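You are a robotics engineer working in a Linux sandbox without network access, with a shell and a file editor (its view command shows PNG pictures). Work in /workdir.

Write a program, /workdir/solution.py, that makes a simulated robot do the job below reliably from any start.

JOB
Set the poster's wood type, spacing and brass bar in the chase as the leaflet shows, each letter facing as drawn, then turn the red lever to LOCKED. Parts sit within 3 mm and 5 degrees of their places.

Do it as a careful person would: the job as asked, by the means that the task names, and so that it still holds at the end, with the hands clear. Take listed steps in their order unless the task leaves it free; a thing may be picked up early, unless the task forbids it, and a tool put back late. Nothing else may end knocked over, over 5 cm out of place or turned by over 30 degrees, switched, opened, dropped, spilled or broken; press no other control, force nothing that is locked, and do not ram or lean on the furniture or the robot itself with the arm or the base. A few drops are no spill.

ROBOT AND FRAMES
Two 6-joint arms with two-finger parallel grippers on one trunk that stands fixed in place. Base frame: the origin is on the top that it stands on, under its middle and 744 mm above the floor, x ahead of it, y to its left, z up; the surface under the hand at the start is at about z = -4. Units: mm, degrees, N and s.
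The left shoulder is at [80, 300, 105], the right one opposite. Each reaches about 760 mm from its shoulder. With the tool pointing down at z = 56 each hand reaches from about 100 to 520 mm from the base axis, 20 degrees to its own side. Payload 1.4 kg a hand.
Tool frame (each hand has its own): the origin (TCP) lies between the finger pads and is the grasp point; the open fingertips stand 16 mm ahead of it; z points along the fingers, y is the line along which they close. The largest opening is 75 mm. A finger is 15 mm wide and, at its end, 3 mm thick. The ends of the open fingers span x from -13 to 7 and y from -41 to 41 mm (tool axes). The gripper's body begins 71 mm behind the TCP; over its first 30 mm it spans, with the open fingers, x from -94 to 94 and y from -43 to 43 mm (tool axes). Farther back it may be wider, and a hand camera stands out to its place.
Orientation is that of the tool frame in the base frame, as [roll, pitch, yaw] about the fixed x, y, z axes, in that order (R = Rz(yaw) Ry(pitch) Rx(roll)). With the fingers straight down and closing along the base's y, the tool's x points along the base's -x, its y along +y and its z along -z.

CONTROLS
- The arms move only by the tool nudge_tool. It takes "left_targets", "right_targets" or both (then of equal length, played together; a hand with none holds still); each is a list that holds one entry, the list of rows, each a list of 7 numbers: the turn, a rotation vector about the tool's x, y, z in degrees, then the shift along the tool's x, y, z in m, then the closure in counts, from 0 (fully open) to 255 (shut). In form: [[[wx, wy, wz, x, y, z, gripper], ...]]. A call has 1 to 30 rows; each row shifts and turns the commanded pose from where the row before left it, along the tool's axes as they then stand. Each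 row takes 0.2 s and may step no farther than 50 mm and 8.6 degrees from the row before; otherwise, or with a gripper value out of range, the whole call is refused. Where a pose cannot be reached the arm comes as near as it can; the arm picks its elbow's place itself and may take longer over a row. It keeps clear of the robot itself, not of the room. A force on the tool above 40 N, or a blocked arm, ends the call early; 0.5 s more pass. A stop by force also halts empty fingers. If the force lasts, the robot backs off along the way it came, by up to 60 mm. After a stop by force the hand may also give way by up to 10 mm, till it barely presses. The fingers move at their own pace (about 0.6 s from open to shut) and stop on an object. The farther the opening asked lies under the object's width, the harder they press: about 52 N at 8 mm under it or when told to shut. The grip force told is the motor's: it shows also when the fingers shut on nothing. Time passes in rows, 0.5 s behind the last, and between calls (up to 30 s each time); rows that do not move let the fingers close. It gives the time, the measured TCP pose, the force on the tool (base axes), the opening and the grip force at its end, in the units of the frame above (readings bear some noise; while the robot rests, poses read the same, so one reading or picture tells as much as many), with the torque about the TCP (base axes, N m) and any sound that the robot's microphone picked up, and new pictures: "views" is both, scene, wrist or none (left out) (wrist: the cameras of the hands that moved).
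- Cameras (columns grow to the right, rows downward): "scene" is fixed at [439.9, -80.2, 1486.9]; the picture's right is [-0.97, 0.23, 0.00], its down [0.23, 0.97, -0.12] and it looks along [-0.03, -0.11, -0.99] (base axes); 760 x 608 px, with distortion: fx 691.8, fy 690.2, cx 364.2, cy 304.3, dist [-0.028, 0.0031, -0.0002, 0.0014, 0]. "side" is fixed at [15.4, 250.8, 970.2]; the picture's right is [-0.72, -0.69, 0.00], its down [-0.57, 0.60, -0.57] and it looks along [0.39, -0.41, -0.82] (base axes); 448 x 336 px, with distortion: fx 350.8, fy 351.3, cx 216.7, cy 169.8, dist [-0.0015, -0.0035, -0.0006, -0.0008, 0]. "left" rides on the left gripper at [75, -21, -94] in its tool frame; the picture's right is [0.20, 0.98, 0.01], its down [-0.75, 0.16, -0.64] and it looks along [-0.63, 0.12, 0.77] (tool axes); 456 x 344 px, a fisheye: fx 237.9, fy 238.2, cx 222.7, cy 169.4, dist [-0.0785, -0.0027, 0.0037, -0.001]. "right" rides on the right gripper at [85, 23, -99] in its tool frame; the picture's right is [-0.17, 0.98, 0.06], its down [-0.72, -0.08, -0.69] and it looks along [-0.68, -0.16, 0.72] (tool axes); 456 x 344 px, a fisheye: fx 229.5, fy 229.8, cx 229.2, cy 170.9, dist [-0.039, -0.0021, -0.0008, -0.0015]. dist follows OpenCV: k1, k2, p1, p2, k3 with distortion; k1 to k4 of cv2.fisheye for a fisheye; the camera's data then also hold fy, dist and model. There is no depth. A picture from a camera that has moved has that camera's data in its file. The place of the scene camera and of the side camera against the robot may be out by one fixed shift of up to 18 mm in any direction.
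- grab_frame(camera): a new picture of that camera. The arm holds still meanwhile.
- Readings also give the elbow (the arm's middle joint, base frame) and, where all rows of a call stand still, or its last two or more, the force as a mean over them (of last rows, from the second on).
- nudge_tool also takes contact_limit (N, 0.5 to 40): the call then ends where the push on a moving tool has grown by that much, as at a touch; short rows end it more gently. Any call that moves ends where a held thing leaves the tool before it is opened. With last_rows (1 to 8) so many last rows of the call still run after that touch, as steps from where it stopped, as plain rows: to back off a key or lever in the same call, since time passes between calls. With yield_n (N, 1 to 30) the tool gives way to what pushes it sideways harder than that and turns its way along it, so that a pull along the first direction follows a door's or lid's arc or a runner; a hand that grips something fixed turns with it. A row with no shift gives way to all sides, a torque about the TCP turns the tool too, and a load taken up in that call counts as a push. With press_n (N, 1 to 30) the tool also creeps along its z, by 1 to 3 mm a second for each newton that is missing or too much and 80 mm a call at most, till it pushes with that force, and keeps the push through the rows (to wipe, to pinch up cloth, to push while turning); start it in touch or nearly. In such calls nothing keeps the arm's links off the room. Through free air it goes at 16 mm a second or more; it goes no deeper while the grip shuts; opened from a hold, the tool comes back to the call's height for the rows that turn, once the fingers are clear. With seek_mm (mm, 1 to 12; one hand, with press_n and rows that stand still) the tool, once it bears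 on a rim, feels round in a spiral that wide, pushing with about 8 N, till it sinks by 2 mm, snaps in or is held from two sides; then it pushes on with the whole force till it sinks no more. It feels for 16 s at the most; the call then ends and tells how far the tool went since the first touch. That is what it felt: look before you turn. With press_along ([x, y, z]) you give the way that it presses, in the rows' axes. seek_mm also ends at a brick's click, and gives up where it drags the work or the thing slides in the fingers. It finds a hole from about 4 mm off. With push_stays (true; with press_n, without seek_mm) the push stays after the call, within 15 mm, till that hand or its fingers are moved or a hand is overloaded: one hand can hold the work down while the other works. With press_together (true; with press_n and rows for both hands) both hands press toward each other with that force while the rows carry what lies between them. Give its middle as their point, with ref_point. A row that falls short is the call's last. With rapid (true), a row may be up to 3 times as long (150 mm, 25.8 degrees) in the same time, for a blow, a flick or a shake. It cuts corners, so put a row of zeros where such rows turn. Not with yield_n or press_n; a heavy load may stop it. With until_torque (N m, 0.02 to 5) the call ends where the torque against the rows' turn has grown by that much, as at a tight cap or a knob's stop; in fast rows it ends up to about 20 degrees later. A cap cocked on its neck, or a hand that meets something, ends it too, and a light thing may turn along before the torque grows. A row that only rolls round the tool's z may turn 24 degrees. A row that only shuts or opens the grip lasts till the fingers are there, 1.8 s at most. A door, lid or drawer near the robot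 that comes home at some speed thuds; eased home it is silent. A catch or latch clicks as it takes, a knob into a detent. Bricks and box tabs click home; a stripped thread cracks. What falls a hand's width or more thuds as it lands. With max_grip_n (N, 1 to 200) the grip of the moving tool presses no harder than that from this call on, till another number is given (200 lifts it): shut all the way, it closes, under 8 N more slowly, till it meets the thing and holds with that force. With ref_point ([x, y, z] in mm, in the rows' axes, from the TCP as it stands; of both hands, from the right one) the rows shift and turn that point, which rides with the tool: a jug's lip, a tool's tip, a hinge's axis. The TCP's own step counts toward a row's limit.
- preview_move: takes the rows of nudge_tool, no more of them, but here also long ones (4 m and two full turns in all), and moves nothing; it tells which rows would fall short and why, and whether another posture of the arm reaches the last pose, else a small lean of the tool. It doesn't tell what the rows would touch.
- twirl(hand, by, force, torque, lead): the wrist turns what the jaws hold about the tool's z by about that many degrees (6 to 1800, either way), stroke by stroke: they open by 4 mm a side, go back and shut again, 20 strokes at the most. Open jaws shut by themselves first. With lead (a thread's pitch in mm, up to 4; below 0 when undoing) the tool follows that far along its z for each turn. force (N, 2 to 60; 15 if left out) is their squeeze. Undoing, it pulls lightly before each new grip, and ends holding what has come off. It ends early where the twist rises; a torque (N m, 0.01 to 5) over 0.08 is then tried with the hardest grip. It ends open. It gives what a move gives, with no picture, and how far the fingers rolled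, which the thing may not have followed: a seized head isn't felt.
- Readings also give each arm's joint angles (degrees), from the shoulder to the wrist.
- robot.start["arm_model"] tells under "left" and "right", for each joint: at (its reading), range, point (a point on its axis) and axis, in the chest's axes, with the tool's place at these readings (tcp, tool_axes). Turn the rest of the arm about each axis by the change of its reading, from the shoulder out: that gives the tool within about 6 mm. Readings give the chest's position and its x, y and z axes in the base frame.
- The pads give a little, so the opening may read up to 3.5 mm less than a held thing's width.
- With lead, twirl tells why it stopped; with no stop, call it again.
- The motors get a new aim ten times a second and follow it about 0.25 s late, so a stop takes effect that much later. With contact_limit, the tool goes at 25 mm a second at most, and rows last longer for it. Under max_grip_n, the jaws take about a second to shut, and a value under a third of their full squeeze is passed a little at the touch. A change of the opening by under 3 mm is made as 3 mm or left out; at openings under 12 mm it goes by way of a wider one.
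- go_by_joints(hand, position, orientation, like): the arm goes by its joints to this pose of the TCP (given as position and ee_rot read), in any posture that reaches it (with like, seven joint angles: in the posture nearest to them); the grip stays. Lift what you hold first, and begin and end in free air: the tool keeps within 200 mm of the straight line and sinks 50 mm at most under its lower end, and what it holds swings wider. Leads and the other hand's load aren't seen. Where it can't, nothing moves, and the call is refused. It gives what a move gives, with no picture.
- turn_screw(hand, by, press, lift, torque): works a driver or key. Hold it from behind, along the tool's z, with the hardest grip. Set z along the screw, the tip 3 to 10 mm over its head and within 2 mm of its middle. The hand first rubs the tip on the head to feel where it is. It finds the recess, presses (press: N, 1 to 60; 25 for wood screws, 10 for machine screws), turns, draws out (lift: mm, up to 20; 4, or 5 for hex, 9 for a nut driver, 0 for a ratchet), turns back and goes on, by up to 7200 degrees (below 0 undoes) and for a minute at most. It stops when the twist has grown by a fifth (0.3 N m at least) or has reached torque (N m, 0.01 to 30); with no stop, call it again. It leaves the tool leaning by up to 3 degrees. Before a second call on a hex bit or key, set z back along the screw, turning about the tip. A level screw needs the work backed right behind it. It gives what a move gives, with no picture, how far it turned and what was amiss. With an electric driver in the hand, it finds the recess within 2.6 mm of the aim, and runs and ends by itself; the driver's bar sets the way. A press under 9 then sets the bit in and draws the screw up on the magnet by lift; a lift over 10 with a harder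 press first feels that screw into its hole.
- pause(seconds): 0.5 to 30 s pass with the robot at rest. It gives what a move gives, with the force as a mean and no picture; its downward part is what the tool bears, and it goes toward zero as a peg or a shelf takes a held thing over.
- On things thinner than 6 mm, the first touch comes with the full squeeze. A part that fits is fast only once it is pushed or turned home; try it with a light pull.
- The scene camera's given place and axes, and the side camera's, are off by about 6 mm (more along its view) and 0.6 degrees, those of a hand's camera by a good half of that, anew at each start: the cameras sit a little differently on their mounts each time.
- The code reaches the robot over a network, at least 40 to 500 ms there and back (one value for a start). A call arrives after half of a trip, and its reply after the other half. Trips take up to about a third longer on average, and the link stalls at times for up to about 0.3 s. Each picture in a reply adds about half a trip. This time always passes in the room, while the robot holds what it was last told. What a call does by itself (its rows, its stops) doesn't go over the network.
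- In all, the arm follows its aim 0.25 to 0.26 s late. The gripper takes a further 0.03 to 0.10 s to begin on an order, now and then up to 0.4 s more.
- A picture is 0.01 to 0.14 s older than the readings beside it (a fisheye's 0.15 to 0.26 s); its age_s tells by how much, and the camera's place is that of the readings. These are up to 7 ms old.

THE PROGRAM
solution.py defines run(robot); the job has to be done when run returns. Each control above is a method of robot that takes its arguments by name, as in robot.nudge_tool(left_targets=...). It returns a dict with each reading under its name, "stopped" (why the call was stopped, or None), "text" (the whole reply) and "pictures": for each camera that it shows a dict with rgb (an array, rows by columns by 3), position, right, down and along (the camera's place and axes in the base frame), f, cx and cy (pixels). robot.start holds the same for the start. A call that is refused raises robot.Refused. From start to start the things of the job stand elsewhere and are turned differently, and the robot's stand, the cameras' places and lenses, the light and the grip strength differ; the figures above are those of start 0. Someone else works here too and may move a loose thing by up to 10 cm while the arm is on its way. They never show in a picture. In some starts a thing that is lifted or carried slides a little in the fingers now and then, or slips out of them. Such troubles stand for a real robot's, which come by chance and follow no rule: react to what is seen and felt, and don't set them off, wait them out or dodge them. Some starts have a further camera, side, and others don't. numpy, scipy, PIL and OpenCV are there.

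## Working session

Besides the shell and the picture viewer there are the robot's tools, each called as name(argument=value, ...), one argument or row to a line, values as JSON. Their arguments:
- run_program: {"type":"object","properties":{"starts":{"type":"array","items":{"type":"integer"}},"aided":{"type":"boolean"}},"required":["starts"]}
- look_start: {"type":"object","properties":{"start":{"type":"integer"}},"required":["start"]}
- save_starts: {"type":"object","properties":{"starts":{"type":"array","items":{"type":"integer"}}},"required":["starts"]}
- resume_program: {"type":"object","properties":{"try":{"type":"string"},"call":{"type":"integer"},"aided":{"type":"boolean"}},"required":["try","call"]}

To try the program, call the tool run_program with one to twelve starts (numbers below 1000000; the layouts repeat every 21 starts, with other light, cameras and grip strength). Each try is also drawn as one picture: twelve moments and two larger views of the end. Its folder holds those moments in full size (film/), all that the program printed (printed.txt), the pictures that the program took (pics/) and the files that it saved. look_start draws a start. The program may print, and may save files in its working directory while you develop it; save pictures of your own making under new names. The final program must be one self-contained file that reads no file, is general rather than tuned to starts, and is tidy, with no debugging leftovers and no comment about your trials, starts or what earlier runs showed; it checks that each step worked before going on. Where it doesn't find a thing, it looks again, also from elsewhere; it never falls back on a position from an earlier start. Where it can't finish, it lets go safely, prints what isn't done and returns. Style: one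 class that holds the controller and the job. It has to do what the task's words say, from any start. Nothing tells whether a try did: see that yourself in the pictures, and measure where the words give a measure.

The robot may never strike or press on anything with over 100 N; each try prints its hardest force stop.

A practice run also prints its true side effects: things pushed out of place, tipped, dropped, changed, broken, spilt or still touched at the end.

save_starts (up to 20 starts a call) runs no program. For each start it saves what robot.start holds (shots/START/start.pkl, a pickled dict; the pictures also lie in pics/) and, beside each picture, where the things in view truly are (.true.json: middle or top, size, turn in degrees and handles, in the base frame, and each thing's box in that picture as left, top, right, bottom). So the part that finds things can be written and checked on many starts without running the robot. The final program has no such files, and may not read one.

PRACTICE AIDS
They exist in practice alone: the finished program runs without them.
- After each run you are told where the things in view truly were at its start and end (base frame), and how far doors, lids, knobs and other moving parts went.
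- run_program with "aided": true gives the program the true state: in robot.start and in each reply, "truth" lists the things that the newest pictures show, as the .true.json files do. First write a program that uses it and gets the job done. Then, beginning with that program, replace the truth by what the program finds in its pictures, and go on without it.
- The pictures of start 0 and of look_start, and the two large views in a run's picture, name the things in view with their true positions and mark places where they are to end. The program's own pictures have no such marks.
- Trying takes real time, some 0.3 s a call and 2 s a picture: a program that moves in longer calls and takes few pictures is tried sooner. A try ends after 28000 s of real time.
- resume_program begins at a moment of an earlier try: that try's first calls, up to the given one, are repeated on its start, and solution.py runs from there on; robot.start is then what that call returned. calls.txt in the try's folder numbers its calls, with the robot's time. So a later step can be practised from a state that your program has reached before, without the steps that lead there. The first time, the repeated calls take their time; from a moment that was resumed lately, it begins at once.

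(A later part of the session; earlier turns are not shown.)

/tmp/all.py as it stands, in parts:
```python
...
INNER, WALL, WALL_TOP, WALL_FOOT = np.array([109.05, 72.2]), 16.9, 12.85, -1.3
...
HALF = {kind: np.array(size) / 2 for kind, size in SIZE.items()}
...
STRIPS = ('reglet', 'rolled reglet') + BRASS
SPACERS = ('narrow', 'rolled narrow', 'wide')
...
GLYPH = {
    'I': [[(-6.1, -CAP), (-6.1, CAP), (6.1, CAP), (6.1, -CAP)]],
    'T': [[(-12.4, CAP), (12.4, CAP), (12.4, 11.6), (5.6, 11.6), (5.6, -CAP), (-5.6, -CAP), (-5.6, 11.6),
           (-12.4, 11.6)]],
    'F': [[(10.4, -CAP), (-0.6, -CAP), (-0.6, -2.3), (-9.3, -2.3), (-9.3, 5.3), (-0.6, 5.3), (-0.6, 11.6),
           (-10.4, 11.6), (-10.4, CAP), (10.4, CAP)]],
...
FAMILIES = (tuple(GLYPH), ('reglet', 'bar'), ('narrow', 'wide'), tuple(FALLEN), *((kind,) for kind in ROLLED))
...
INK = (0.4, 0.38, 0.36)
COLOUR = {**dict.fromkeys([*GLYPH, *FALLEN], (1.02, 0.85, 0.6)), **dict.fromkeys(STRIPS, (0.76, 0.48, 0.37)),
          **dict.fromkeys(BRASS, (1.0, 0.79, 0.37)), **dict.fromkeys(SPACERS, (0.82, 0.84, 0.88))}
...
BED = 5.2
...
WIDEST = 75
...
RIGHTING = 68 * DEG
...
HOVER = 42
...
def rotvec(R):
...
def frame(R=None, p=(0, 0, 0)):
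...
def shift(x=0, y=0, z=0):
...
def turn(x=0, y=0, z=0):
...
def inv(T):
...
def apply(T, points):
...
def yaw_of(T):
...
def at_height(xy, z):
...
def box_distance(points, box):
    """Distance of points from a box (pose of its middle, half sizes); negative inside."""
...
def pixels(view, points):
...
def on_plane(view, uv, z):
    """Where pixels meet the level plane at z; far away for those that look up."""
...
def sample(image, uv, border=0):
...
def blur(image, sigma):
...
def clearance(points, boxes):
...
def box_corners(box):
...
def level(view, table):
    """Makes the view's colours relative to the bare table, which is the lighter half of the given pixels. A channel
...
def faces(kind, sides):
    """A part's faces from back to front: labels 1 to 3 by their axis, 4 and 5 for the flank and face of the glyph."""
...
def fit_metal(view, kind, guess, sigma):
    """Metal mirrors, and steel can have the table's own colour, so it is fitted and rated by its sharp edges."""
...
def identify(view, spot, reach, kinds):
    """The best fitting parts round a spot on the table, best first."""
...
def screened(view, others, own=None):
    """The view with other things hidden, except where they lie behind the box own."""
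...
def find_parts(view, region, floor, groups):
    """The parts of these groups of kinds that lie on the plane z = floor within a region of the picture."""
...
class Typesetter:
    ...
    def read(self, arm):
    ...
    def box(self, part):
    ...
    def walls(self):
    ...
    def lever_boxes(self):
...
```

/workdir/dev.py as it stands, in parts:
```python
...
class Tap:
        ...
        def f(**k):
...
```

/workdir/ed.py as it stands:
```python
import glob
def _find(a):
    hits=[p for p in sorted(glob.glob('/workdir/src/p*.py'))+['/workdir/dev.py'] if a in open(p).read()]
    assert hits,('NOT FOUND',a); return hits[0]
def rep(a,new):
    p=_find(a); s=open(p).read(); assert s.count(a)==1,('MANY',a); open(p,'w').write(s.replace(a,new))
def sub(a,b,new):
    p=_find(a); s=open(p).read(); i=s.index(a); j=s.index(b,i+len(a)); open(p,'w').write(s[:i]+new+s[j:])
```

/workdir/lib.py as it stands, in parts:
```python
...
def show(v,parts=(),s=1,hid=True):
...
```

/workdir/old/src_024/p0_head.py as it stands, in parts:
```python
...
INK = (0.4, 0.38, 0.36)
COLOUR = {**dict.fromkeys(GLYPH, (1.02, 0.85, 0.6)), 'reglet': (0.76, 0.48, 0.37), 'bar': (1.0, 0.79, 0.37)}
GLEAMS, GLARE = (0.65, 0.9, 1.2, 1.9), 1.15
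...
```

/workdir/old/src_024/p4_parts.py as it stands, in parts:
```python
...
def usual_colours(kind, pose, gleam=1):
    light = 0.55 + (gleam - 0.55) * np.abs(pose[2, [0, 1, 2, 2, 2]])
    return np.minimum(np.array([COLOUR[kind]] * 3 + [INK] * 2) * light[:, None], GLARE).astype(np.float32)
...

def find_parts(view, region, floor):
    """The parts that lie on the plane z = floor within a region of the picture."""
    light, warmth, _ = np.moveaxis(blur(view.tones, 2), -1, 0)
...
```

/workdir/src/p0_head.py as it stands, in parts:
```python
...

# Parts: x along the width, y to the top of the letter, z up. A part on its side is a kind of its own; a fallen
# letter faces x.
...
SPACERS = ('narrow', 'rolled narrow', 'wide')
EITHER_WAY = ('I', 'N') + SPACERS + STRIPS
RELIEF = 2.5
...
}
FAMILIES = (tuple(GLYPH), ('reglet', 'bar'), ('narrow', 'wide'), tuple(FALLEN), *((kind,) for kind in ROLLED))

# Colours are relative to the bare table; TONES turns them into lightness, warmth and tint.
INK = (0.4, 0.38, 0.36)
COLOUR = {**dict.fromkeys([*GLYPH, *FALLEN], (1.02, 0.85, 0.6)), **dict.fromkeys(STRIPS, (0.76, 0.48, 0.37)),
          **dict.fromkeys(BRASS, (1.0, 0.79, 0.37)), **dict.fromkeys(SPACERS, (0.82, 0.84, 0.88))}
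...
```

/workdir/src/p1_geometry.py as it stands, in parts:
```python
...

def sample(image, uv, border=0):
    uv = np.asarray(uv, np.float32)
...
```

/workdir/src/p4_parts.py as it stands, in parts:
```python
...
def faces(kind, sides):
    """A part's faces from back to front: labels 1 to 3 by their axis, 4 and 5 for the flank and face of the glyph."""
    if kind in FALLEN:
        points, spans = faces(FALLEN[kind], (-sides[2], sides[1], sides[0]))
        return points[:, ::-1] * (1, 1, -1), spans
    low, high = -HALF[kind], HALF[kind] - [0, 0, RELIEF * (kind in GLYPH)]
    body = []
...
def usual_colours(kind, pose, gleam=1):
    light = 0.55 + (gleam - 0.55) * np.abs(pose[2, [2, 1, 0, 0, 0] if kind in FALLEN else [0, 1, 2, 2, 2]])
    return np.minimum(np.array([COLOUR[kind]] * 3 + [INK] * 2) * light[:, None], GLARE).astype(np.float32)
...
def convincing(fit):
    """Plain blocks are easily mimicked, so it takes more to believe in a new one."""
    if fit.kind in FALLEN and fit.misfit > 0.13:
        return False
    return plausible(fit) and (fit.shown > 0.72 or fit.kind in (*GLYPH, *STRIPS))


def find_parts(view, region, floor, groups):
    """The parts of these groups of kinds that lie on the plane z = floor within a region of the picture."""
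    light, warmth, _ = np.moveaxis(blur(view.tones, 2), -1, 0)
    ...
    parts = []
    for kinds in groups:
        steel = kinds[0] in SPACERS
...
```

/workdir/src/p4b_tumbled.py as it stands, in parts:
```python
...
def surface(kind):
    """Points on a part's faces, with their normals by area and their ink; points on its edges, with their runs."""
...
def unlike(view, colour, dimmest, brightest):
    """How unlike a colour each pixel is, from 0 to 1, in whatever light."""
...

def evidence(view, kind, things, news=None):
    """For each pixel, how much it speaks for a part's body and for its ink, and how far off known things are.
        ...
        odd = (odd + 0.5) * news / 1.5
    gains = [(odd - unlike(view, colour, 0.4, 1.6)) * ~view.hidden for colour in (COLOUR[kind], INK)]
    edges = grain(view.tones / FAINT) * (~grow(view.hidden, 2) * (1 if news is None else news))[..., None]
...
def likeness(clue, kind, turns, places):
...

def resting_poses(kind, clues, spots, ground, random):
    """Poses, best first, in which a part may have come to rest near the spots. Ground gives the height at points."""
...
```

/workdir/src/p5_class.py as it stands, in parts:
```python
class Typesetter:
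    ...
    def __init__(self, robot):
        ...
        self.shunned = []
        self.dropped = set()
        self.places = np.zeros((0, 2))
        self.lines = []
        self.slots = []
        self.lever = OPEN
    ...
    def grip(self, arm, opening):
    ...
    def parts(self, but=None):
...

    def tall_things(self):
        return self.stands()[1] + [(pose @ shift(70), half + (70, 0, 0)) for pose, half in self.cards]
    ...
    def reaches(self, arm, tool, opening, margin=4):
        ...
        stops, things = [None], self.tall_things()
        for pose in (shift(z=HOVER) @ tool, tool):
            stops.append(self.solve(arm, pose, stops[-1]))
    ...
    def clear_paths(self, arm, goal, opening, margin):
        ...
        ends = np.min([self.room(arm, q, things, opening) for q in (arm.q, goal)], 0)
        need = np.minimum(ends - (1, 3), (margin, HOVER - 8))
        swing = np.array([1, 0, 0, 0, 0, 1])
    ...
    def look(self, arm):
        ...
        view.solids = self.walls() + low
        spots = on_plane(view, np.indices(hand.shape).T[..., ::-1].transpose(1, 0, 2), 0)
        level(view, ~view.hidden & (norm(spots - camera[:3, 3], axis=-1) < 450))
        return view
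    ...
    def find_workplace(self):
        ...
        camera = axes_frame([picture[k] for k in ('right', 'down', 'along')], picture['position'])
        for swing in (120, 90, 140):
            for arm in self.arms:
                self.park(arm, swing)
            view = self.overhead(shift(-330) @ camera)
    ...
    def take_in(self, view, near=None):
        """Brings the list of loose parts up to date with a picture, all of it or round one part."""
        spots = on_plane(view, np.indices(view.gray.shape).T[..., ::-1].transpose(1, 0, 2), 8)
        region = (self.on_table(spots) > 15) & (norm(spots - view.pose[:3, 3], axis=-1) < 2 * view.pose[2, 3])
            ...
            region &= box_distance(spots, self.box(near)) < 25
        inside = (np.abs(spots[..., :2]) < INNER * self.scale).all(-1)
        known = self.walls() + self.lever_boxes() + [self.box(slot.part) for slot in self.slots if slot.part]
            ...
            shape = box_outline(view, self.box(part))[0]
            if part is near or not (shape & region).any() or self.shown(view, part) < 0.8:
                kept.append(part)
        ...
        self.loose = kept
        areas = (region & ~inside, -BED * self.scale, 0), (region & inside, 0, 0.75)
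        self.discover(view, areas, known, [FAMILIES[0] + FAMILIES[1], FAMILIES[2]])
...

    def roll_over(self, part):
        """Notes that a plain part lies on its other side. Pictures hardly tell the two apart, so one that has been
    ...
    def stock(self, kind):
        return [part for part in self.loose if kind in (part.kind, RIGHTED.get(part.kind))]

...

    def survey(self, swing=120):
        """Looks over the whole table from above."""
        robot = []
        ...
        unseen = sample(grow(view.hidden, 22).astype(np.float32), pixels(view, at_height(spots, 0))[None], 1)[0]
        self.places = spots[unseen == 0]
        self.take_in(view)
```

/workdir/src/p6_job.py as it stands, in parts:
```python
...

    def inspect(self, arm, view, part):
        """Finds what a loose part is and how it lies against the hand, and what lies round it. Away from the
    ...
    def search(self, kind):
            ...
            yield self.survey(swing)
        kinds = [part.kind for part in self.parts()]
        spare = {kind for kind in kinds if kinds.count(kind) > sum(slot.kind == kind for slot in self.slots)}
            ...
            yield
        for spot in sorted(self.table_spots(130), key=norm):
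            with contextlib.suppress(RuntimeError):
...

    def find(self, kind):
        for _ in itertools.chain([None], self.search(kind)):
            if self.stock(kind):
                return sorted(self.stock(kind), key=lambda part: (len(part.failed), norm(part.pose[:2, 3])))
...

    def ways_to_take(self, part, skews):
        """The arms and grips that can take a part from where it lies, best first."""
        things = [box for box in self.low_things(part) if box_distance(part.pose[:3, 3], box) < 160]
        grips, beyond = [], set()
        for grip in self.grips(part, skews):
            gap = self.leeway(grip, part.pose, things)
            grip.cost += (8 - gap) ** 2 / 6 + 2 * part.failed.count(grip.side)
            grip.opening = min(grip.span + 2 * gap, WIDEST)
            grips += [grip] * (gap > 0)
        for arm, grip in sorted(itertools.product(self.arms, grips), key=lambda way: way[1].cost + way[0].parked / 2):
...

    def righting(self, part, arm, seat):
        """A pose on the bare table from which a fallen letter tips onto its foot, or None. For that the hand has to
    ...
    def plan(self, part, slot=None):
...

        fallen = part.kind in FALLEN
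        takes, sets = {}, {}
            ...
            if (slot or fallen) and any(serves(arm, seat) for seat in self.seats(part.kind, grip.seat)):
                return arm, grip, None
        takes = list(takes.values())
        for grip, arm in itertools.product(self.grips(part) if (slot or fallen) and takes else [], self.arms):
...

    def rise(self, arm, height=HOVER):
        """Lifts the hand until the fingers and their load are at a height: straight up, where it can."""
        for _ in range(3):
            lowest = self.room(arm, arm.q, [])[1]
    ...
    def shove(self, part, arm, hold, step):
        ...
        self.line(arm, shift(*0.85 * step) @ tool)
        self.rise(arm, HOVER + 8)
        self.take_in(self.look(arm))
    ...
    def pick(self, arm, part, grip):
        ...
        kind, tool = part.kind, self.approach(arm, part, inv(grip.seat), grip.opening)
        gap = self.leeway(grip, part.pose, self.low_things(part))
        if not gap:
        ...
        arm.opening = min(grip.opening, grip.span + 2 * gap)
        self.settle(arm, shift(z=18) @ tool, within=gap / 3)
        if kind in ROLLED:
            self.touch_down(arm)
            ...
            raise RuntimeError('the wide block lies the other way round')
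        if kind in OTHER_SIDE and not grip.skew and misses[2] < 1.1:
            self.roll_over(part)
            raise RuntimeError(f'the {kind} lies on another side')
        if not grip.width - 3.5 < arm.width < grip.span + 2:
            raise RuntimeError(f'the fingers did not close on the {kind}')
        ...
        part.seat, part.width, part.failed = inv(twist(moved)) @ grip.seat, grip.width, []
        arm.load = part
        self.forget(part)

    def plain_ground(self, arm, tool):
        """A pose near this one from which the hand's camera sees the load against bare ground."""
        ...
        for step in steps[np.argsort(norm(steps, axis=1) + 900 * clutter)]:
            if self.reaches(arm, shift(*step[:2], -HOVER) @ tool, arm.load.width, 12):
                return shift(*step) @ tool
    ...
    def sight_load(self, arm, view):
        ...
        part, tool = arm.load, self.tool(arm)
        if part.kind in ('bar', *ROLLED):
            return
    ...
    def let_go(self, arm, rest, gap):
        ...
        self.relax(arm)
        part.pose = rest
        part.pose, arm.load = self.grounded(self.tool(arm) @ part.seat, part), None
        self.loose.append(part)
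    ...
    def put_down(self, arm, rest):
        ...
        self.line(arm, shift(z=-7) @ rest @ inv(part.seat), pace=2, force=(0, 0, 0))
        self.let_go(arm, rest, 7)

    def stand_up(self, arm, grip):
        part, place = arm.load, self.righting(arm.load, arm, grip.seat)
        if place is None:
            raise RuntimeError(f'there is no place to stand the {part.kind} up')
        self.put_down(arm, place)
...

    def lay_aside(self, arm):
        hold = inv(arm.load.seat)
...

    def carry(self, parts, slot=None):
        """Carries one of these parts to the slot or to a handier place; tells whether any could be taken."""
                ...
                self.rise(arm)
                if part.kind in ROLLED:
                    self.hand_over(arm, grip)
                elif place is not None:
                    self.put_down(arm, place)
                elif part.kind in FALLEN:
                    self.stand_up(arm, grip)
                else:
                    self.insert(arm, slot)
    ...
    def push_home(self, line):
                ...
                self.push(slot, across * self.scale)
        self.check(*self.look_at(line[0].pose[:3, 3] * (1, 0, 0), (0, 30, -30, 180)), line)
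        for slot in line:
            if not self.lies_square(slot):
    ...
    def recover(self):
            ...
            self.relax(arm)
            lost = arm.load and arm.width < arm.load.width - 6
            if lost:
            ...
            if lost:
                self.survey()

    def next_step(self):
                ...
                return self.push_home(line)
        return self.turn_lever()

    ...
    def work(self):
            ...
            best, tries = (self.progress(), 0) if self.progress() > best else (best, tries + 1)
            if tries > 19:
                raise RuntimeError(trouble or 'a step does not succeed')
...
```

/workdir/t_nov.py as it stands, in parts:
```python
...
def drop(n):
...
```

```bash
cd /workdir && export OMP_NUM_THREADS=1; cp -r src old/src_037 && python3 - <<'E'
from ed import *
s=open('src/p4b_tumbled.py').read(); i=s.index('def resting_poses')
open('src/p4b_tumbled.py','w').write(s[:i]+'''def resting_pose(kind, clue, spots, ground, random, prior=None):
    """The likeliest pose in which a part has come to rest near one of the spots, with its score and how far it seems
    to float. Ground gives the height of what lies at points. A prior pose is kept to where the picture allows."""
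    points = surface(kind).points * clue.view.scale
    states = np.c_[spots, np.zeros(len(spots))]
    turns = np.resize(Rotation.create_group('O').as_matrix(), (len(spots), 3, 3))
    turns = Rotation.from_rotvec(random.uniform(0, 7, (len(spots), 1)) * (0, 0, 1)).as_matrix() @ turns
    if prior is not None:
        turns[:12] = prior[:3, :3]
    for spread, kept in zip(np.geomspace(1, 0.06, ROUNDS), np.geomspace(len(spots), 6, ROUNDS).astype(int)):
        count = 1500 // len(states)
        steps = random.normal(0, spread * np.array([8, 8, 3, 0.3, 0.3, 0.3]), (len(states), count, 6))
        steps = (steps * (random.random(steps.shape) < 0.6) * (np.arange(count) > 0)[:, None]).reshape(-1, 6)
        states = np.repeat(states, count, 0) + steps[:, :3]
        turns = Rotation.from_rotvec(steps[:, 3:]).as_matrix() @ np.repeat(turns, count, 0)
        turned = points @ turns.transpose(0, 2, 1)
        heights = (ground(turned[..., :2] + states[:, None, :2]) - turned[..., 2]).max(1)
        places = states + heights[:, None] * (0, 0, 1)
        suits = likeness(clue, kind, turns, places)
        scores = suits - ZW * heights - FW * (states[:, 2] / (1 + clue.view.doubt)) ** 2
        if prior is not None:
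            scores -= PW * np.minimum(((turns - prior[:3, :3]) ** 2).sum((1, 2)), 1)
        best = scores.reshape(-1, count).argmax(1) + np.arange(0, len(scores), count)
        best = best[np.argsort(-scores[best])[:kept]]
        states, turns = states[best], turns[best]
    return Record(pose=frame(turns[0], places[best[0]]), score=suits[best[0]], afloat=states[0, 2])


EW, ZW, FW, PW, ROUNDS = 3, 12, 60, 60, 30
''')
E
cat > t_res3.py <<'E'
from t_res import *
import t_res2
OV=pickle.load(open('/tmp/over.pkl','rb')); RUN=[300]*3+[301]*2+[302]*7+[305]*8+[307]*8+[310]*7+[312]*9+[316]*11
def ang(kind,a,b):
    G=Rotation.create_group('D2').as_matrix() if kind not in GLYPH else [np.eye(3),np.diag([-1,-1,1])]
    if kind in STRIPS: G=Rotation.create_group('D4','X').as_matrix()
    if kind=='narrow': G=Rotation.create_group('D4','Y').as_matrix()
    return min(np.degrees(norm(rotvec(g@a[:3,:3].T@b[:3,:3]))) for g in G)
def one(n):
    for a in sys.argv[1:]: k,x=a.split('='); setattr(lib,k,eval(x))
    r=drop(n); d=r.d; out=[]
    if n in (35,38): return out
    for m in range(n):
        if RUN[m]==RUN[n] and m not in (35,38): d.loose.append(Record(kind=drop(m).kind,pose=OV[m][0][0]))
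    things,ground=t_res2.surround(d); p0=OV[n][0][0]; rng=np.random.default_rng(0)
    for v in r.views:
        part=Record(kind=r.kind,pose=p0); uv=pixels(v,box_corners(d.box(part)))
        if sample(v.hidden.astype(np.float32),uv[None],1).mean()>0.13 or norm(p0[:3,3]-v.pose[:3,3])>260: continue
        v.doubt=1 if v.sighted else 3
        clue=evidence(v,r.kind,things); f=resting_pose(r.kind,clue,rng.normal(p0[:2,3],8,(240,2)),ground,rng,p0)
        im=crop(v,p0[:3,3],112,1,[f.pose],r.kind); text(im,f'{n} {f.score:.0f}',(3,12),(255,0,0))
        out.append(Record(n=n,kind=r.kind,f=f,im=im,sighted=v.sighted,p0=p0))
    return out
if __name__=='__main__':
    from multiprocessing import Pool
    R=Pool(2).map(one,range(55),1); A=[x for o in R for x in o]; E=[];Pd=[]
    for o in R:
        for x in o:
            T=TR[x.n]
            if T and x.kind in GLYPH:
                e=abs(np.degrees(np.arccos(x.f.pose[2,2]))-T[1]); E.append(e)
                if e>10: print('tilt',x.n,round(e),end='; ')
        for a,b in itertools.combinations(o,2):
            Pd.append((ang(a.kind,a.f.pose,b.f.pose),norm((a.f.pose-b.f.pose)[:3,3]) if a.sighted and b.sighted else np.nan))
    print(); print(len(A),'tilt err',np.percentile(E,(50,75,90)),'pairs',np.nanpercentile(Pd,(50,75,90),axis=0).T,'afloat',np.percentile([x.f.afloat for x in A],(10,50,90)))
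    mosaic([x.im for x in A],13)
E
time python3 t_res3.py
```

```text
tilt 1 34; tilt 26 43; 
118 tilt err [0.95 2.57 4.43] pairs [[ 2.29  5.72 23.21]
 [ 1.86  2.58 12.23]] afloat [-1.06 -0.46 -0.07]
real	2m16.978s
user	4m16.515s
sys	0m10.108s
```

View /workdir/v/a.png

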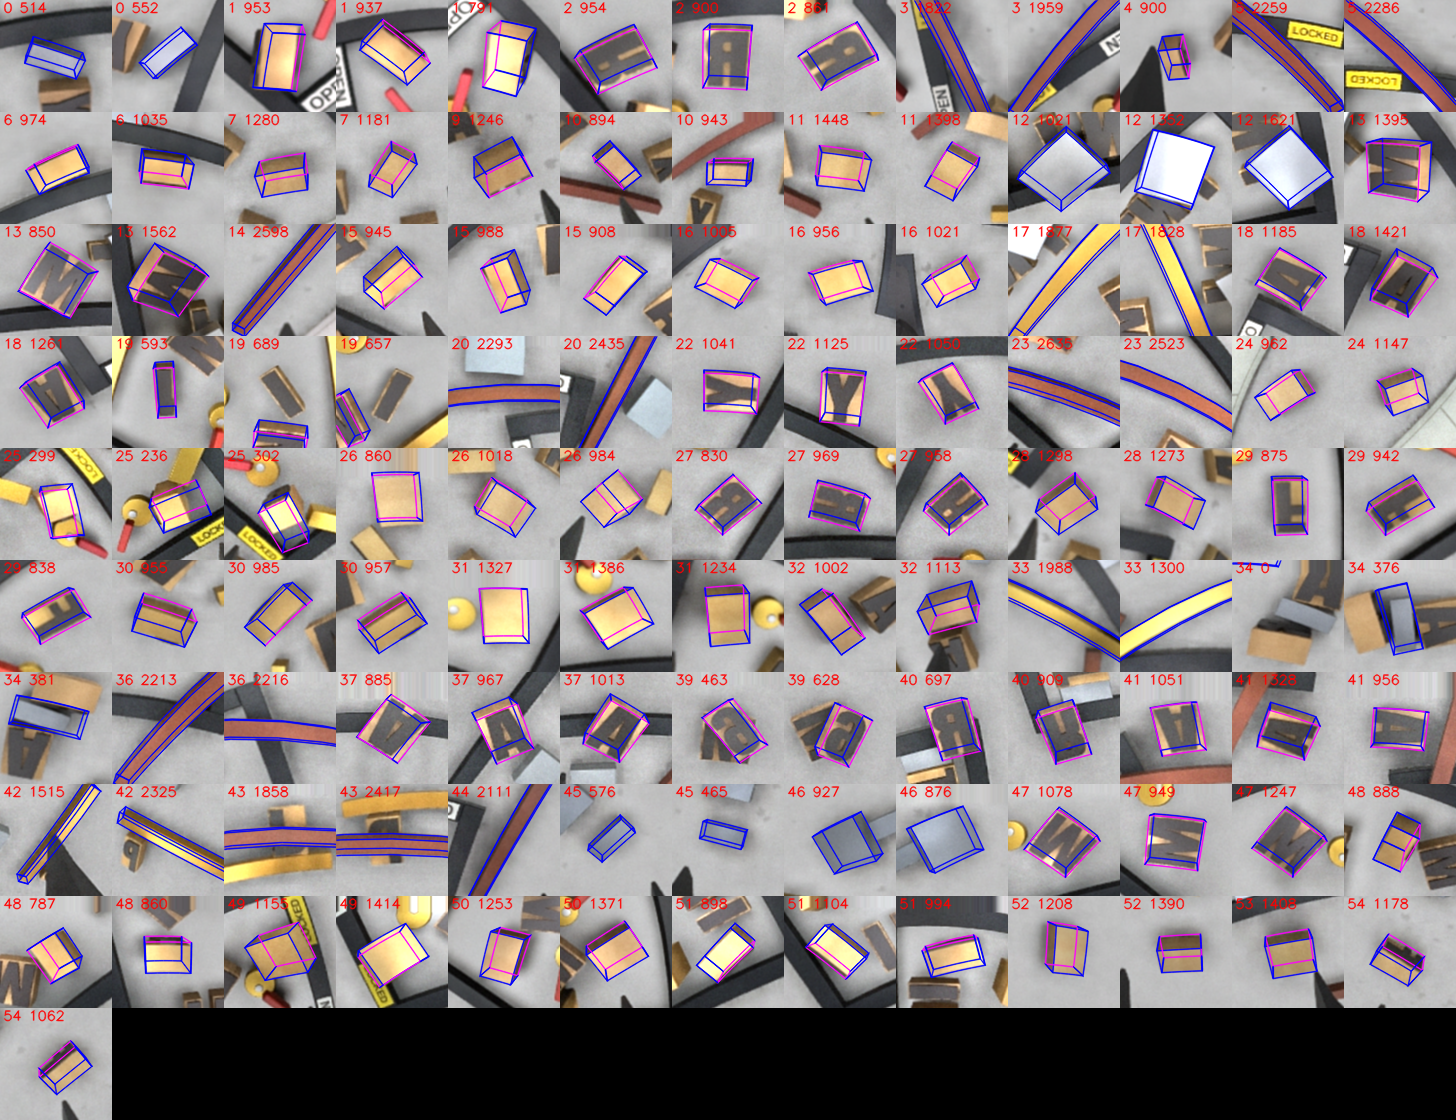

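```bash
cd /workdir && export OMP_NUM_THREADS=1; python3 - <<'E'
from t_res import *
OV=pickle.load(open('/tmp/over.pkl','rb'))
for n in (25,51,19,17,12,50):
    r=drop(n); p=OV[n][0][0]; top=box_corners((p,HALF[r.kind]*r.d.scale))[:,2].max()
    for v in [r.v]+r.views:
        uv=pixels(v,np.r_[p[:2,3],top]); print(n,sample(v.rgb,uv[None,None])[0,0].round(),sample(v.image,uv[None,None])[0,0],end=' | ')
    print()
r=drop(1); v=r.views[1]
print([sample(v.image,pixels(v,apply(b[0],(0,0,b[1][2])))[None,None])[0,0] for b in r.d.walls()+r.d.lever_boxes()[:1]])
E
```

```text
25 [206. 158.  91.] [1.69 1.4  0.97] | 25 [204. 146.  87.] [1.62 1.32 0.88] | 25 [217. 160.  85.] [1.59 1.3  0.83] | 25 [225. 158.  93.] [1.97 1.58 1.04] | 
51 [206. 161.  95.] [1.33 1.11 0.77] | 51 [198. 148.  95.] [1.79 1.46 1.  ] | 51 [219. 167. 112.] [1.6  1.32 0.94] | 51 [177. 134.  91.] [1.31 1.06 0.76] | 
19 [92. 82. 70.] [0.52 0.51 0.5 ] | 19 [59. 53. 47.] [0.5  0.48 0.48] | 19 [57. 52. 45.] [0.52 0.5  0.49] | 19 [70. 63. 57.] [0.5  0.48 0.49] | 
17 [255. 227. 112.] [1.5  1.46 0.83] | 17 [145. 105.  43.] [1.24 0.96 0.44] | 17 [180. 133.  55.] [1.56 1.24 0.58] | 17 [102.  73.  30.] [0.91 0.7  0.32] | 
12 [187. 176. 163.] [1.13 1.15 1.23] | 12 [103.  99.  92.] [0.99 0.99 0.97] | 12 [162. 158. 149.] [1.55 1.61 1.7 ] | 12 [139. 136. 128.] [1.23 1.29 1.34] | 
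50 [211. 167. 100.] [1.54 1.28 0.91] | 50 [238. 187. 138.] [1.15 0.96 0.73] | 50 [237. 181. 130.] [1.48 1.21 0.91] | 50 [214. 163. 113.] [1.22 0.99 0.72] | 
[array([0.28, 0.28, 0.31], dtype=float32), array([0.42, 0.42, 0.44], dtype=float32), array([0.28, 0.3 , 0.33], dtype=float32), array([0.43, 0.43, 0.44], dtype=float32), array([1.38, 0.58, 0.61], dtype=float32)]
```

```bash
cd /workdir && export OMP_NUM_THREADS=1; python3 - <<'E'
from ed import *
sub("# Parts: x along the width","BRASS = ",'''# Parts: x along the width, y to the top of the letter, z up. A part that lies on another side is a kind of its own,
# turned by its LIE; a fallen one faces x, or down.
WIDTH = {'P': 25.5, 'R': 28.3, 'I': 14.1, 'N': 31.1, 'T': 27, 'F': 22.7, 'A': 32.6, 'M': 39.7, 'Y': 29.7, '9': 24.1}
SIZE = {**{letter: (width, 40, 22) for letter, width in WIDTH.items()},
        'narrow': (16.6, 40, 14.1), 'wide': (44.9, 40, 14.1), 'reglet': (142.8, 12, 14.1), 'bar': (142.8, 12, 14.1)}
SIDES = {'foot': (90, 90), 'right': (90, 0), 'head': (90, 270), 'left': (90, 180), 'face': (180, 0)}
FALLEN = {**{f'{letter} on its {side}': letter for letter in WIDTH for side in SIDES},
          'narrow on its foot': 'narrow', 'wide on its foot': 'wide', 'wide on its right': 'wide'}
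ROLLED = {'rolled ' + kind: kind for kind in ('narrow', 'reglet', 'bar')}
RIGHTED = {**{kind: kind for kind in SIZE}, **FALLEN, **ROLLED}
OTHER_SIDE = {**ROLLED, **{kind: rolled for rolled, kind in ROLLED.items()}}
TURNS = {**{kind: SIDES[kind.split()[-1]] for kind in FALLEN},
         'rolled narrow': (90, 0), 'rolled reglet': (0, 90), 'rolled bar': (0, 90)}
LIE = {kind: Rotation.from_euler('yx', TURNS.get(kind, (0, 0)), degrees=True).as_matrix().round() for kind in RIGHTED}
HALF = {kind: np.abs(LIE[kind]) @ SIZE[RIGHTED[kind]] / 2 for kind in RIGHTED}
''')
rep("EITHER_WAY = ('I', 'N') + SPACERS + STRIPS","EITHER_WAY = ('I', 'N', *(kind for kind in RIGHTED if RIGHTED[kind] not in WIDTH or kind.endswith('face')))")
rep("('narrow', 'wide'), tuple(FALLEN), *","('narrow', 'wide'), *")
rep("INK = (0.4, 0.38, 0.36)","INK, IRON, RED = (0.4, 0.38, 0.36), (0.32, 0.32, 0.34), (1.1, 0.42, 0.42)")
rep("dict.fromkeys([*GLYPH, *FALLEN], ","dict.fromkeys(GLYPH, ")
rep('''    if kind in FALLEN:
        points, spans = faces(FALLEN[kind], (-sides[2], sides[1], sides[0]))
        return points[:, ::-1] * (1, 1, -1), spans
''','')
rep("pose[2, [2, 1, 0, 0, 0] if kind in FALLEN else [0, 1, 2, 2, 2]]","pose[2, [0, 1, 2, 2, 2]]")
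rep('''    if fit.kind in FALLEN and fit.misfit > 0.13:
        return False
''','')
rep('''def sample(image, uv''','''def plane_spots(view, z):
    """Where each pixel of a picture meets the level plane at z."""
    return on_plane(view, np.dstack(np.indices(view.gray.shape)[::-1]), z)


def sample(image, uv''')
rep('''        spots = on_plane(view, np.indices(hand.shape).T[..., ::-1].transpose(1, 0, 2), 0)
        level(view, ~view.hidden & (norm(spots - camera[:3, 3], axis=-1) < 450))''','''        level(view, ~view.hidden & (norm(plane_spots(view, 0) - camera[:3, 3], axis=-1) < 450))''')
rep("spots = on_plane(view, np.indices(view.gray.shape).T[..., ::-1].transpose(1, 0, 2), 8)","spots = plane_spots(view, 8)")
rep("unlike(view, colour, 0.4, 1.6)) * ~view.hidden for colour in (COLOUR[kind], INK)]","unlike(view, colour, 0.4, 1.9)) * ~view.hidden for colour in (COLOUR[kind], INK)]")
rep('''def evidence(view''','''def changes(view, past):
    """How clearly each pixel differs from all of the past pictures, from 0 to 1."""
    steps = [norm(blur(np.log((view.rgb + 20) / (rgb + 20.0)), 1), axis=2) for rgb in past]
    return np.clip(5 * np.min(steps + [np.ones_like(view.gray)], 0) - 0.3, 0, 1)


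def evidence(view''')
s=open('src/p4b_tumbled.py').read(); i=s.index('def resting_pose')
open('src/p4b_tumbled.py','w').write(s[:i].replace('EW *','3 *')+'''def resting_pose(kind, clue, spots, supports, random, prior=None):
    """The likeliest pose in which a part rests on the supports near one of the spots, and how far it seems to float;
    None if nothing there is like the part. A prior pose is kept to where the picture allows."""
    ground = np.zeros((1800, 1800), np.float32)
    for corners in sorted(map(box_corners, supports), key=lambda corners: corners[:, 2].max()):
        cv2.fillConvexPoly(ground, cv2.convexHull(np.int32(corners[:, :2] + 900.5)), corners[:, 2].max())
    ground, points = cv2.erode(ground, None), surface(kind).points * clue.view.scale
    states = at_height(spots, 0)
    turns = np.resize(Rotation.create_group('O').as_matrix(), (len(spots), 3, 3))
    turns = Rotation.from_rotvec(random.uniform(0, 7, (len(spots), 1)) * (0, 0, 1)).as_matrix() @ turns
    if prior is not None:
        turns[:12] = prior[:3, :3]
    for spread, kept in np.geomspace((1, len(spots)), (0.06, 6), 30):
        count = 1500 // len(states)
        steps = random.normal(0, spread * np.array([8, 8, 3, 0.3, 0.3, 0.3]), (len(states), count, 6))
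        steps = (steps * (random.random(steps.shape) < 0.6) * (np.arange(count) > 0)[:, None]).reshape(-1, 6)
        states = np.repeat(states, count, 0) + steps[:, :3]
        turns = Rotation.from_rotvec(steps[:, 3:]).as_matrix() @ np.repeat(turns, count, 0)
        turned = points @ turns.transpose(0, 2, 1)
        heights = (sample(ground, turned[..., :2] + states[:, None, :2] + 900) - turned[..., 2]).max(1)
        places = states + heights[:, None] * (0, 0, 1)
        suits = likeness(clue, kind, turns, places)
        scores = suits - 12 * heights - 60 * (states[:, 2] / (1 + clue.view.doubt)) ** 2
        if prior is not None:
            scores -= 60 * np.minimum(((turns - prior[:3, :3]) ** 2).sum((1, 2)), 1)
            scores -= ((states[:, :2] - prior[:2, 3]) ** 2).sum(1) / 4
        best = scores.reshape(-1, count).argmax(1) + np.arange(0, len(scores), count)
        best = best[np.argsort(-scores[best])[:round(kept)]]
        states, turns = states[best], turns[best]
    if suits[best[0]] < 1.2 * np.sort(HALF[kind])[1:].prod():
        return None
    return Record(pose=frame(turns[0], places[best[0]]), afloat=states[0, 2])


def lying(kind, pose):
    """The kind and the pose by which an upright kind in any pose is known: those with z most nearly up."""
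    flips = [np.eye(3)] if kind in GLYPH else Rotation.create_group('D2').as_matrix()
    ways = [(name, pose @ frame(flip @ LIE[name].T)) for name in RIGHTED if RIGHTED[name] == kind for flip in flips]
    return max(ways, key=lambda way: way[1][2, 2] + 0.2 * (way[0] == kind not in OTHER_SIDE))


''')
# ---- class
rep("        self.dropped = set()\n","        self.dropped = set()\n        self.past = []\n        self.disturbed = False\n")
rep('''    def tall_things(self):''','''    def floors(self):
        return [(shift(z=-BED * self.scale - 20), np.array([900, 900, 20])),
                (shift(z=-20), at_height(INNER * self.scale, 20))]

    def in_chase(self, points):
        return (np.abs(points[..., :2]) < INNER * self.scale).all(-1)

    def hover(self):
        """The height at which the hand passes over the parts."""
        return max([HOVER] + [box_corners(self.box(part))[:, 2].max() + 16 for part in self.loose])

    def tall_things(self):''')
for f in ('src/p5_class.py','src/p6_job.py'):
    s=open(f).read()
    s=s.replace('shift(z=HOVER','shift(z=self.hover()').replace('(margin, HOVER - 8)','(margin, self.hover() - 8)').replace('step[:2], -HOVER)','step[:2], -self.hover())').replace('self.rise(arm, HOVER + 8)','self.rise(arm, 8)')
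    open(f,'w').write(s)
rep('''    def rise(self, arm, height=HOVER):
        """Lifts the hand until the fingers and their load are at a height: straight up, where it can."""
''','''    def rise(self, arm, extra=0):
        """Lifts the hand until the fingers and their load are over the parts: straight up, where it can."""
        height = self.hover() + extra
''')
rep('''        self.travel(arm, self.plain_ground(arm, shift(z=self.hover() + rest[2, 3] - entry[2, 3]) @ entry @ inv(part.seat)))''','''        over = shift(z=self.hover() + rest[2, 3] - entry[2, 3]) @ entry
        self.travel(arm, self.plain_ground(arm, over @ inv(part.seat)))''')
rep("inside = (np.abs(spots[..., :2]) < INNER * self.scale).all(-1)","inside = self.in_chase(spots)")
rep("if part is near or not (shape","if part is near or self.tumbled(part) or not (shape")
sub('''        areas = (region & ~inside''','''    def roll_over''','''        self.discover(view, region & ~inside, -BED * self.scale, 0, known)
        self.discover(view, region & inside, 0, 0.75, known)

    def discover(self, view, region, floor, least, known):
        """Adds the parts that are new on the floor in a region of the picture, if at least that share of them shows."""
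        rest = screened(view, [(part.pose, self.box(part)[1] + 2) for part in self.loose])
        for fit in find_parts(rest, region, floor):
            middle = at_height(fit.pose[:2, 3], floor + HALF[fit.kind][2] * self.scale)
            pose = shift(*middle) @ turn(z=yaw_of(fit.pose))
            part = Record(kind=fit.kind, pose=pose, rivals=fit.rivals, sure=False, askew=False, failed=[])
            shunned = any(p.kind == fit.kind and norm(p.pose[:3, 3] - middle) < 6 for p in self.shunned)
            if (fit.shown > least and (view.close or not shunned)
                    and clearance(middle, known + [self.box(p) for p in self.loose]) > 3
                    and self.on_table(box_corners(self.box(part))).min() > 0):
                self.loose.append(part)
                if part.kind in self.dropped & OTHER_SIDE.keys():
                    self.roll_over(part)

    @staticmethod
    def tumbled(part):
        return part.askew or part.kind in FALLEN

    def scenery(self, but=None):
        """The low things, each with its colours."""
        things = [(box, [IRON]) for box in self.walls() + self.stands()[0]]
        things += [(box, [RED, COLOUR['bar']]) for box in self.lever_boxes()]
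        for part in self.parts(but):
            things.append((self.box(part), [COLOUR[RIGHTED[part.kind]]] + [INK] * (RIGHTED[part.kind] in GLYPH)))
        return things

    def note(self, part, pose):
        """Notes how a part lies, given the pose of its upright kind. It is askew unless it is flat on the floor."""
        part.kind, part.pose = lying(RIGHTED[part.kind], pose)
        floor = 0 if self.in_chase(pose[:3, 3]) else -BED * self.scale
        part.askew = box_corners(self.box(part))[:4, 2].max() > floor + 4
        if not part.askew:
            part.pose = shift(*pose[:2, 3], floor + self.box(part)[1][2]) @ turn(z=yaw_of(part.pose))
        if part.kind in ROLLED.values():
            self.roll_over(part)

''')
rep('''def find_parts(view, region, floor, groups):
    """The parts of these groups of kinds that lie on the plane z = floor within a region of the picture."""''','''def find_parts(view, region, floor):
    """The parts that lie upright on the plane z = floor within a region of the picture."""''')
rep("    for kinds in groups:","    for kinds in (FAMILIES[0] + FAMILIES[1], FAMILIES[2]):")
rep("if kind in (part.kind, RIGHTED.get(part.kind))]","if RIGHTED[part.kind] == kind]")
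rep('''    def survey(self, swing=120):
        """Looks over the whole table from above."""''','''    def survey(self, swing=120):
        """A picture of the whole table from above; notes the table's outline and the places that show."""''')
rep('''        self.places = spots[unseen == 0]
        self.take_in(view)''','''        self.places = spots[unseen == 0]
        return view''')
rep('''            self.survey()
            self.work()''','''            view = self.survey()
            self.past.append(view.rgb)
            self.take_in(view)
            self.work()''')
sub('''    def inspect(self, arm, view, part):''','''        kinds = [part.kind for part in self.parts()]''','''    def fit_flat(self, view, part):
        others, family = self.low_things(part), next(family for family in FAMILIES if part.kind in family)
        own = screened(view, others, self.box(part))
        fits = [self.refit(view, part)] + identify(own, apply(part.pose, (0, 0, -self.box(part)[1][2])), 20, family)
        fits = [fit for fit in filter(None, fits)
                if fit.misfit < 0.35 and fit.hue_misfit < 1 and clearance(fit.pose[:3, 3], others) > 3]
        return max(fits, key=lambda fit: fit.gain, default=None)

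    def fit_tumbled(self, view, part):
        kind, others, prior = RIGHTED[part.kind], self.low_things(part), part.pose @ frame(LIE[part.kind])
        clue, spots = evidence(view, kind, self.scenery(part)), self.random.normal(prior[:2, 3], 8, (240, 2))
        fit = resting_pose(kind, clue, spots, self.floors() + others, self.random, prior)
        if fit and kind in SPACERS:
            own = screened(view, others, (fit.pose, HALF[kind] * self.scale))
            return fit if fit_metal(own, kind, fit.pose, np.repeat((2, 0.05), 3)).misfit < 0.45 else None
        return fit

    def inspect(self, arm, view, part):
        """Finds what a loose part is and how it lies against the hand, and what lies round it. Away from the
        chase, a small offset is taken for the arm's error."""
        sighted, tumbled = norm(part.pose[:2, 3]) < 180 * self.scale and self.sight_chase(arm, view), self.tumbled(part)
        fit = self.fit_tumbled(view, part) if tumbled else self.fit_flat(view, part)
        if fit is None:
            self.shun(part)
            self.take_in(view)
            raise RuntimeError(f'the {part.kind} is not where it was')
        error = np.r_[(part.pose - fit.pose)[:2, 3], -fit.afloat if tumbled else (part.pose - fit.pose)[2, 3]]
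        fix = shift(z=error[2]) if sighted or norm(error[:2]) > 15 else shift(*error)
        arm.fix, view.pose, part.sure = fix @ arm.fix, fix @ view.pose, True
        if tumbled:
            self.note(part, fix @ fit.pose)
        else:
            part.kind, part.pose = fit.kind, self.grounded(fix @ fit.pose, part)
            self.take_in(view, part)

    def trace(self, kind, view, past):
        """Looks for a part that may lie any way up, where the view from above differs from the past ones."""
        spots = plane_spots(view, 10)
        view = screened(view, [self.box(part) for part in self.shunned if part.askew and not part.sure])
        clue = evidence(view, kind, self.scenery(), changes(view, past) * (self.on_table(spots) > 5))
        odds = blur(np.maximum(clue.faces[..., :2].max(2), 0.001), 2).ravel().astype(float) ** 3
        spots = self.random.choice(spots.reshape(-1, 3)[:, :2], 300, p=odds / odds.sum())
        fit = resting_pose(kind, clue, spots, self.floors() + self.low_things(), self.random)
        if fit:
            part = Record(rivals=(), sure=False, askew=True, failed=[])
            part.kind, part.pose = lying(kind, fit.pose)
            self.loose.append(part)
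            with contextlib.suppress(RuntimeError):
                self.inspect(*self.look_at(part.pose[:3, 3]), part)
                self.dropped.add(kind)

    def search(self, kind):
        """Looks for a missing part, step by step: from above, at parts it may be taken for, over the whole table."""
        for swing in (120, 90, 140):
            view = self.survey(swing)
            if kind in self.dropped:
                yield self.trace(kind, view, self.past)
            yield self.take_in(view)
''')
rep('''        for spot in sorted(self.table_spots(130), key=norm):''','''        for swing in (120, 90, 140):
            yield self.trace(kind, self.survey(swing), [])
        for spot in sorted(self.table_spots(130), key=norm):''')
rep('''    def find(self, kind):
        for _ in itertools.chain([None], self.search(kind)):
            if self.stock(kind):''','''    def find(self, kind, count=1):
        for _ in itertools.chain([None], self.search(kind)):
            if len(self.stock(kind)) >= count:''')
rep('''    def ways_to_take(self, part, skews):
        """The arms and grips that can take a part from where it lies, best first."""
        things = [box for box in self.low_things(part) if box_distance(part.pose[:3, 3], box) < 160]
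        grips, beyond = [], set()''','''    def neighbours(self, part):
        things = self.low_things(part) + (self.floors() if part.askew else [])
        return [box for box in things if box_distance(part.pose[:3, 3], box) < 160]

    def ways_to_take(self, part, skews):
        """The arms and grips that can take a part from where it lies, best first."""
        things, grips, beyond = self.neighbours(part), [], set()''')
rep('''            grip.cost += (8 - gap) ** 2 / 6 + 2 * part.failed.count(grip.side)
''','''            grip.cost += (8 - gap) ** 2 / 6 + 2 * part.failed.count(grip.side)
            grip.cost += 10 * abs(part.pose[2, :3] @ grip.seat[1, :3])
''')
rep("gap = self.leeway(grip, part.pose, self.low_things(part))","gap = self.leeway(grip, part.pose, self.neighbours(part))")
sub('''    def righting(self''','''        fallen = part.kind in FALLEN''','''    def righting(self, part, arm, held):
        """A pose on the bare table from which a fallen part tips over toward upright, or None. For that the hand has
        to take it leaning far over its face, which the camera must see, and to lay it down leaning the other way."""
        seat = min(self.seats(part.kind, held), key=lambda seat: seat[2, 0])
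        if seat[2, 0] > -0.5 or apply(inv(seat), arm.mount[:3, 3])[0] < 50:
            return None
        half, tipped = self.box(part)[1], turn(y=-RIGHTING)
        tipped = shift(z=np.abs(tipped[2, :3]) @ half - half[2]) @ tipped
        tools = (pose @ tipped @ inv(seat) for pose in self.free_places(part, [arm]))
        return next((tool @ held for tool in tools if self.reaches(arm, tool, WIDEST)), None)

    def plan(self, part, slot=None):
        """An arm and a grip to take a part with, and where to lay it, unless that grip can bring it to the slot."""
        def serves(arm, seat):
            return self.righting(part, arm, seat) is not None if fallen else self.admits(slot, arm, seat)

''')
rep("                return arm, grip, None\n","                return arm, grip, self.righting(part, arm, grip.seat) if fallen else None\n")
rep('''        self.settle(arm, shift(z=18) @ tool, within=gap / 3)
        if kind in ROLLED:''','''        above = max(18, 2 * self.box(part)[1][2] * (kind in FALLEN))
        self.settle(arm, shift(*above * part.pose[:3, 2]) @ tool, within=gap / 3)
        if kind in ROLLED and not part.askew:''')
rep('''        if kind in OTHER_SIDE and not grip.skew and misses[2] < 1.1:''','''        if kind in OTHER_SIDE and not (grip.skew or part.askew) and misses[2] < 1.1:''')
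rep("< arm.width < grip.span + 2:","< arm.width < grip.span + 2 + part.askew:")
rep('''        arm.load = part
        self.forget(part)
''','''        arm.load = part
        self.forget(part)
        self.past[1:] = self.past[1:][-2:] + [self.robot.grab_frame(camera='scene')['pictures']['scene']['rgb']]
''')
rep("if part.kind in ('bar', *ROLLED):","if part.kind in ('bar', *ROLLED, *FALLEN):")
rep('''        part.pose = rest
''','''        part.pose, part.askew = rest, False
''')
sub('''        self.let_go(arm, rest, 7)
''','''    def lay_aside''','''        self.let_go(arm, rest, 7)
        if rest[2, 2] < 0.9:
            self.note(part, rest @ frame(LIE[part.kind]))
            self.inspect(*self.look_at(rest[:3, 3]), part)

''')
rep('''                if part.kind in ROLLED:
                    self.hand_over''','''                if part.kind in ROLLED and not part.askew:
                    self.hand_over''')
rep('''                elif part.kind in FALLEN:
                    self.stand_up(arm, grip)
''','')
sub('''            lost = arm.load and arm.width''','''        return self.turn_lever()''','''            self.disturbed |= bool(arm.load)
            if arm.load and arm.width < arm.load.width - 6:
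                self.dropped.add(RIGHTED[arm.load.kind])
                arm.load = None
            if not arm.load and arm.opening == 0 and arm.width > 3:
                self.grip(arm, min(arm.width + 10, WIDEST))
            self.rise(arm)
            if arm.load:
                self.lay_aside(arm)

    def next_step(self):
        for kind in sorted(self.dropped):
            self.find(kind, sum(slot.kind == kind and not slot.part for slot in self.slots))
        strays = [part for part in self.loose if part.askew or part.kind not in SIZE or self.in_chase(part.pose[:3, 3])]
        if strays:
            return self.move(sorted(strays, key=lambda part: -part.pose[2, 3]))
        for line in self.lines:
            if self.disturbed and line[0].part and not line[-1].part:
                self.check_line([slot for slot in line if slot.part])
            for slot in line:
                if not slot.part:
                    return self.move(self.find(slot.kind), slot)
            if not all(slot.home for slot in line):
                return self.push_home(line)
''')
rep('''        self.check(*self.look_at(line[0].pose[:3, 3] * (1, 0, 0), (0, 30, -30, 180)), line)
''','''        self.check_line(line)
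''')
rep('''    def carry(self, parts''','''    def check_line(self, slots):
        self.disturbed = False
        self.check(*self.look_at(slots[0].pose[:3, 3] * (1, 0, 0), (0, 30, -30, 180)), slots)

    def carry(self, parts''')
rep('''            self.take_in(view)
            raise RuntimeError(f'the {missing.kind} is not in its place')''','''            self.dropped.add(missing.kind)
            raise RuntimeError(f'the {missing.kind} is not in its place')''')
rep("if tries > 19:","if tries > 29:")
E
python3 chk.py 1; grep -n "RIGHTED\|HOVER\|SIZE\[" src/p5*.py src/p6*.py | cut -c1-150
```

```text
unused ['__init__']
long []
src/p5_class.py:201:        return max([HOVER] + [box_corners(self.box(part))[:, 2].max() + 16 for part in self.loose])
src/p5_class.py:497:            things.append((self.box(part), [COLOUR[RIGHTED[part.kind]]] + [INK] * (RIGHTED[part.kind] in GLYPH)))
src/p5_class.py:502:        part.kind, part.pose = lying(RIGHTED[part.kind], pose)
src/p5_class.py:518:        return [part for part in self.loose if RIGHTED[part.kind] == kind]
src/p6_job.py:38:        kind, others, prior = RIGHTED[part.kind], self.low_things(part), part.pose @ frame(LIE[part.kind])
src/p6_job.py:115:            side = 1 if SIZE[kinds[0]][0] > SIZE[kinds[-1]][0] else -1
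src/p6_job.py:123:            far -= SIZE[kinds[0]][1]
src/p6_job.py:132:        if SIZE[slot.kind][0] < 20:
src/p6_job.py:194:        opening = SIZE[slot.kind][1] * self.scale + 6
src/p6_job.py:476:        take, width = self.tool(giver) @ apart, SIZE[ROLLED[part.kind]][1] * self.scale
src/p6_job.py:731:                self.dropped.add(RIGHTED[arm.load.kind])
```

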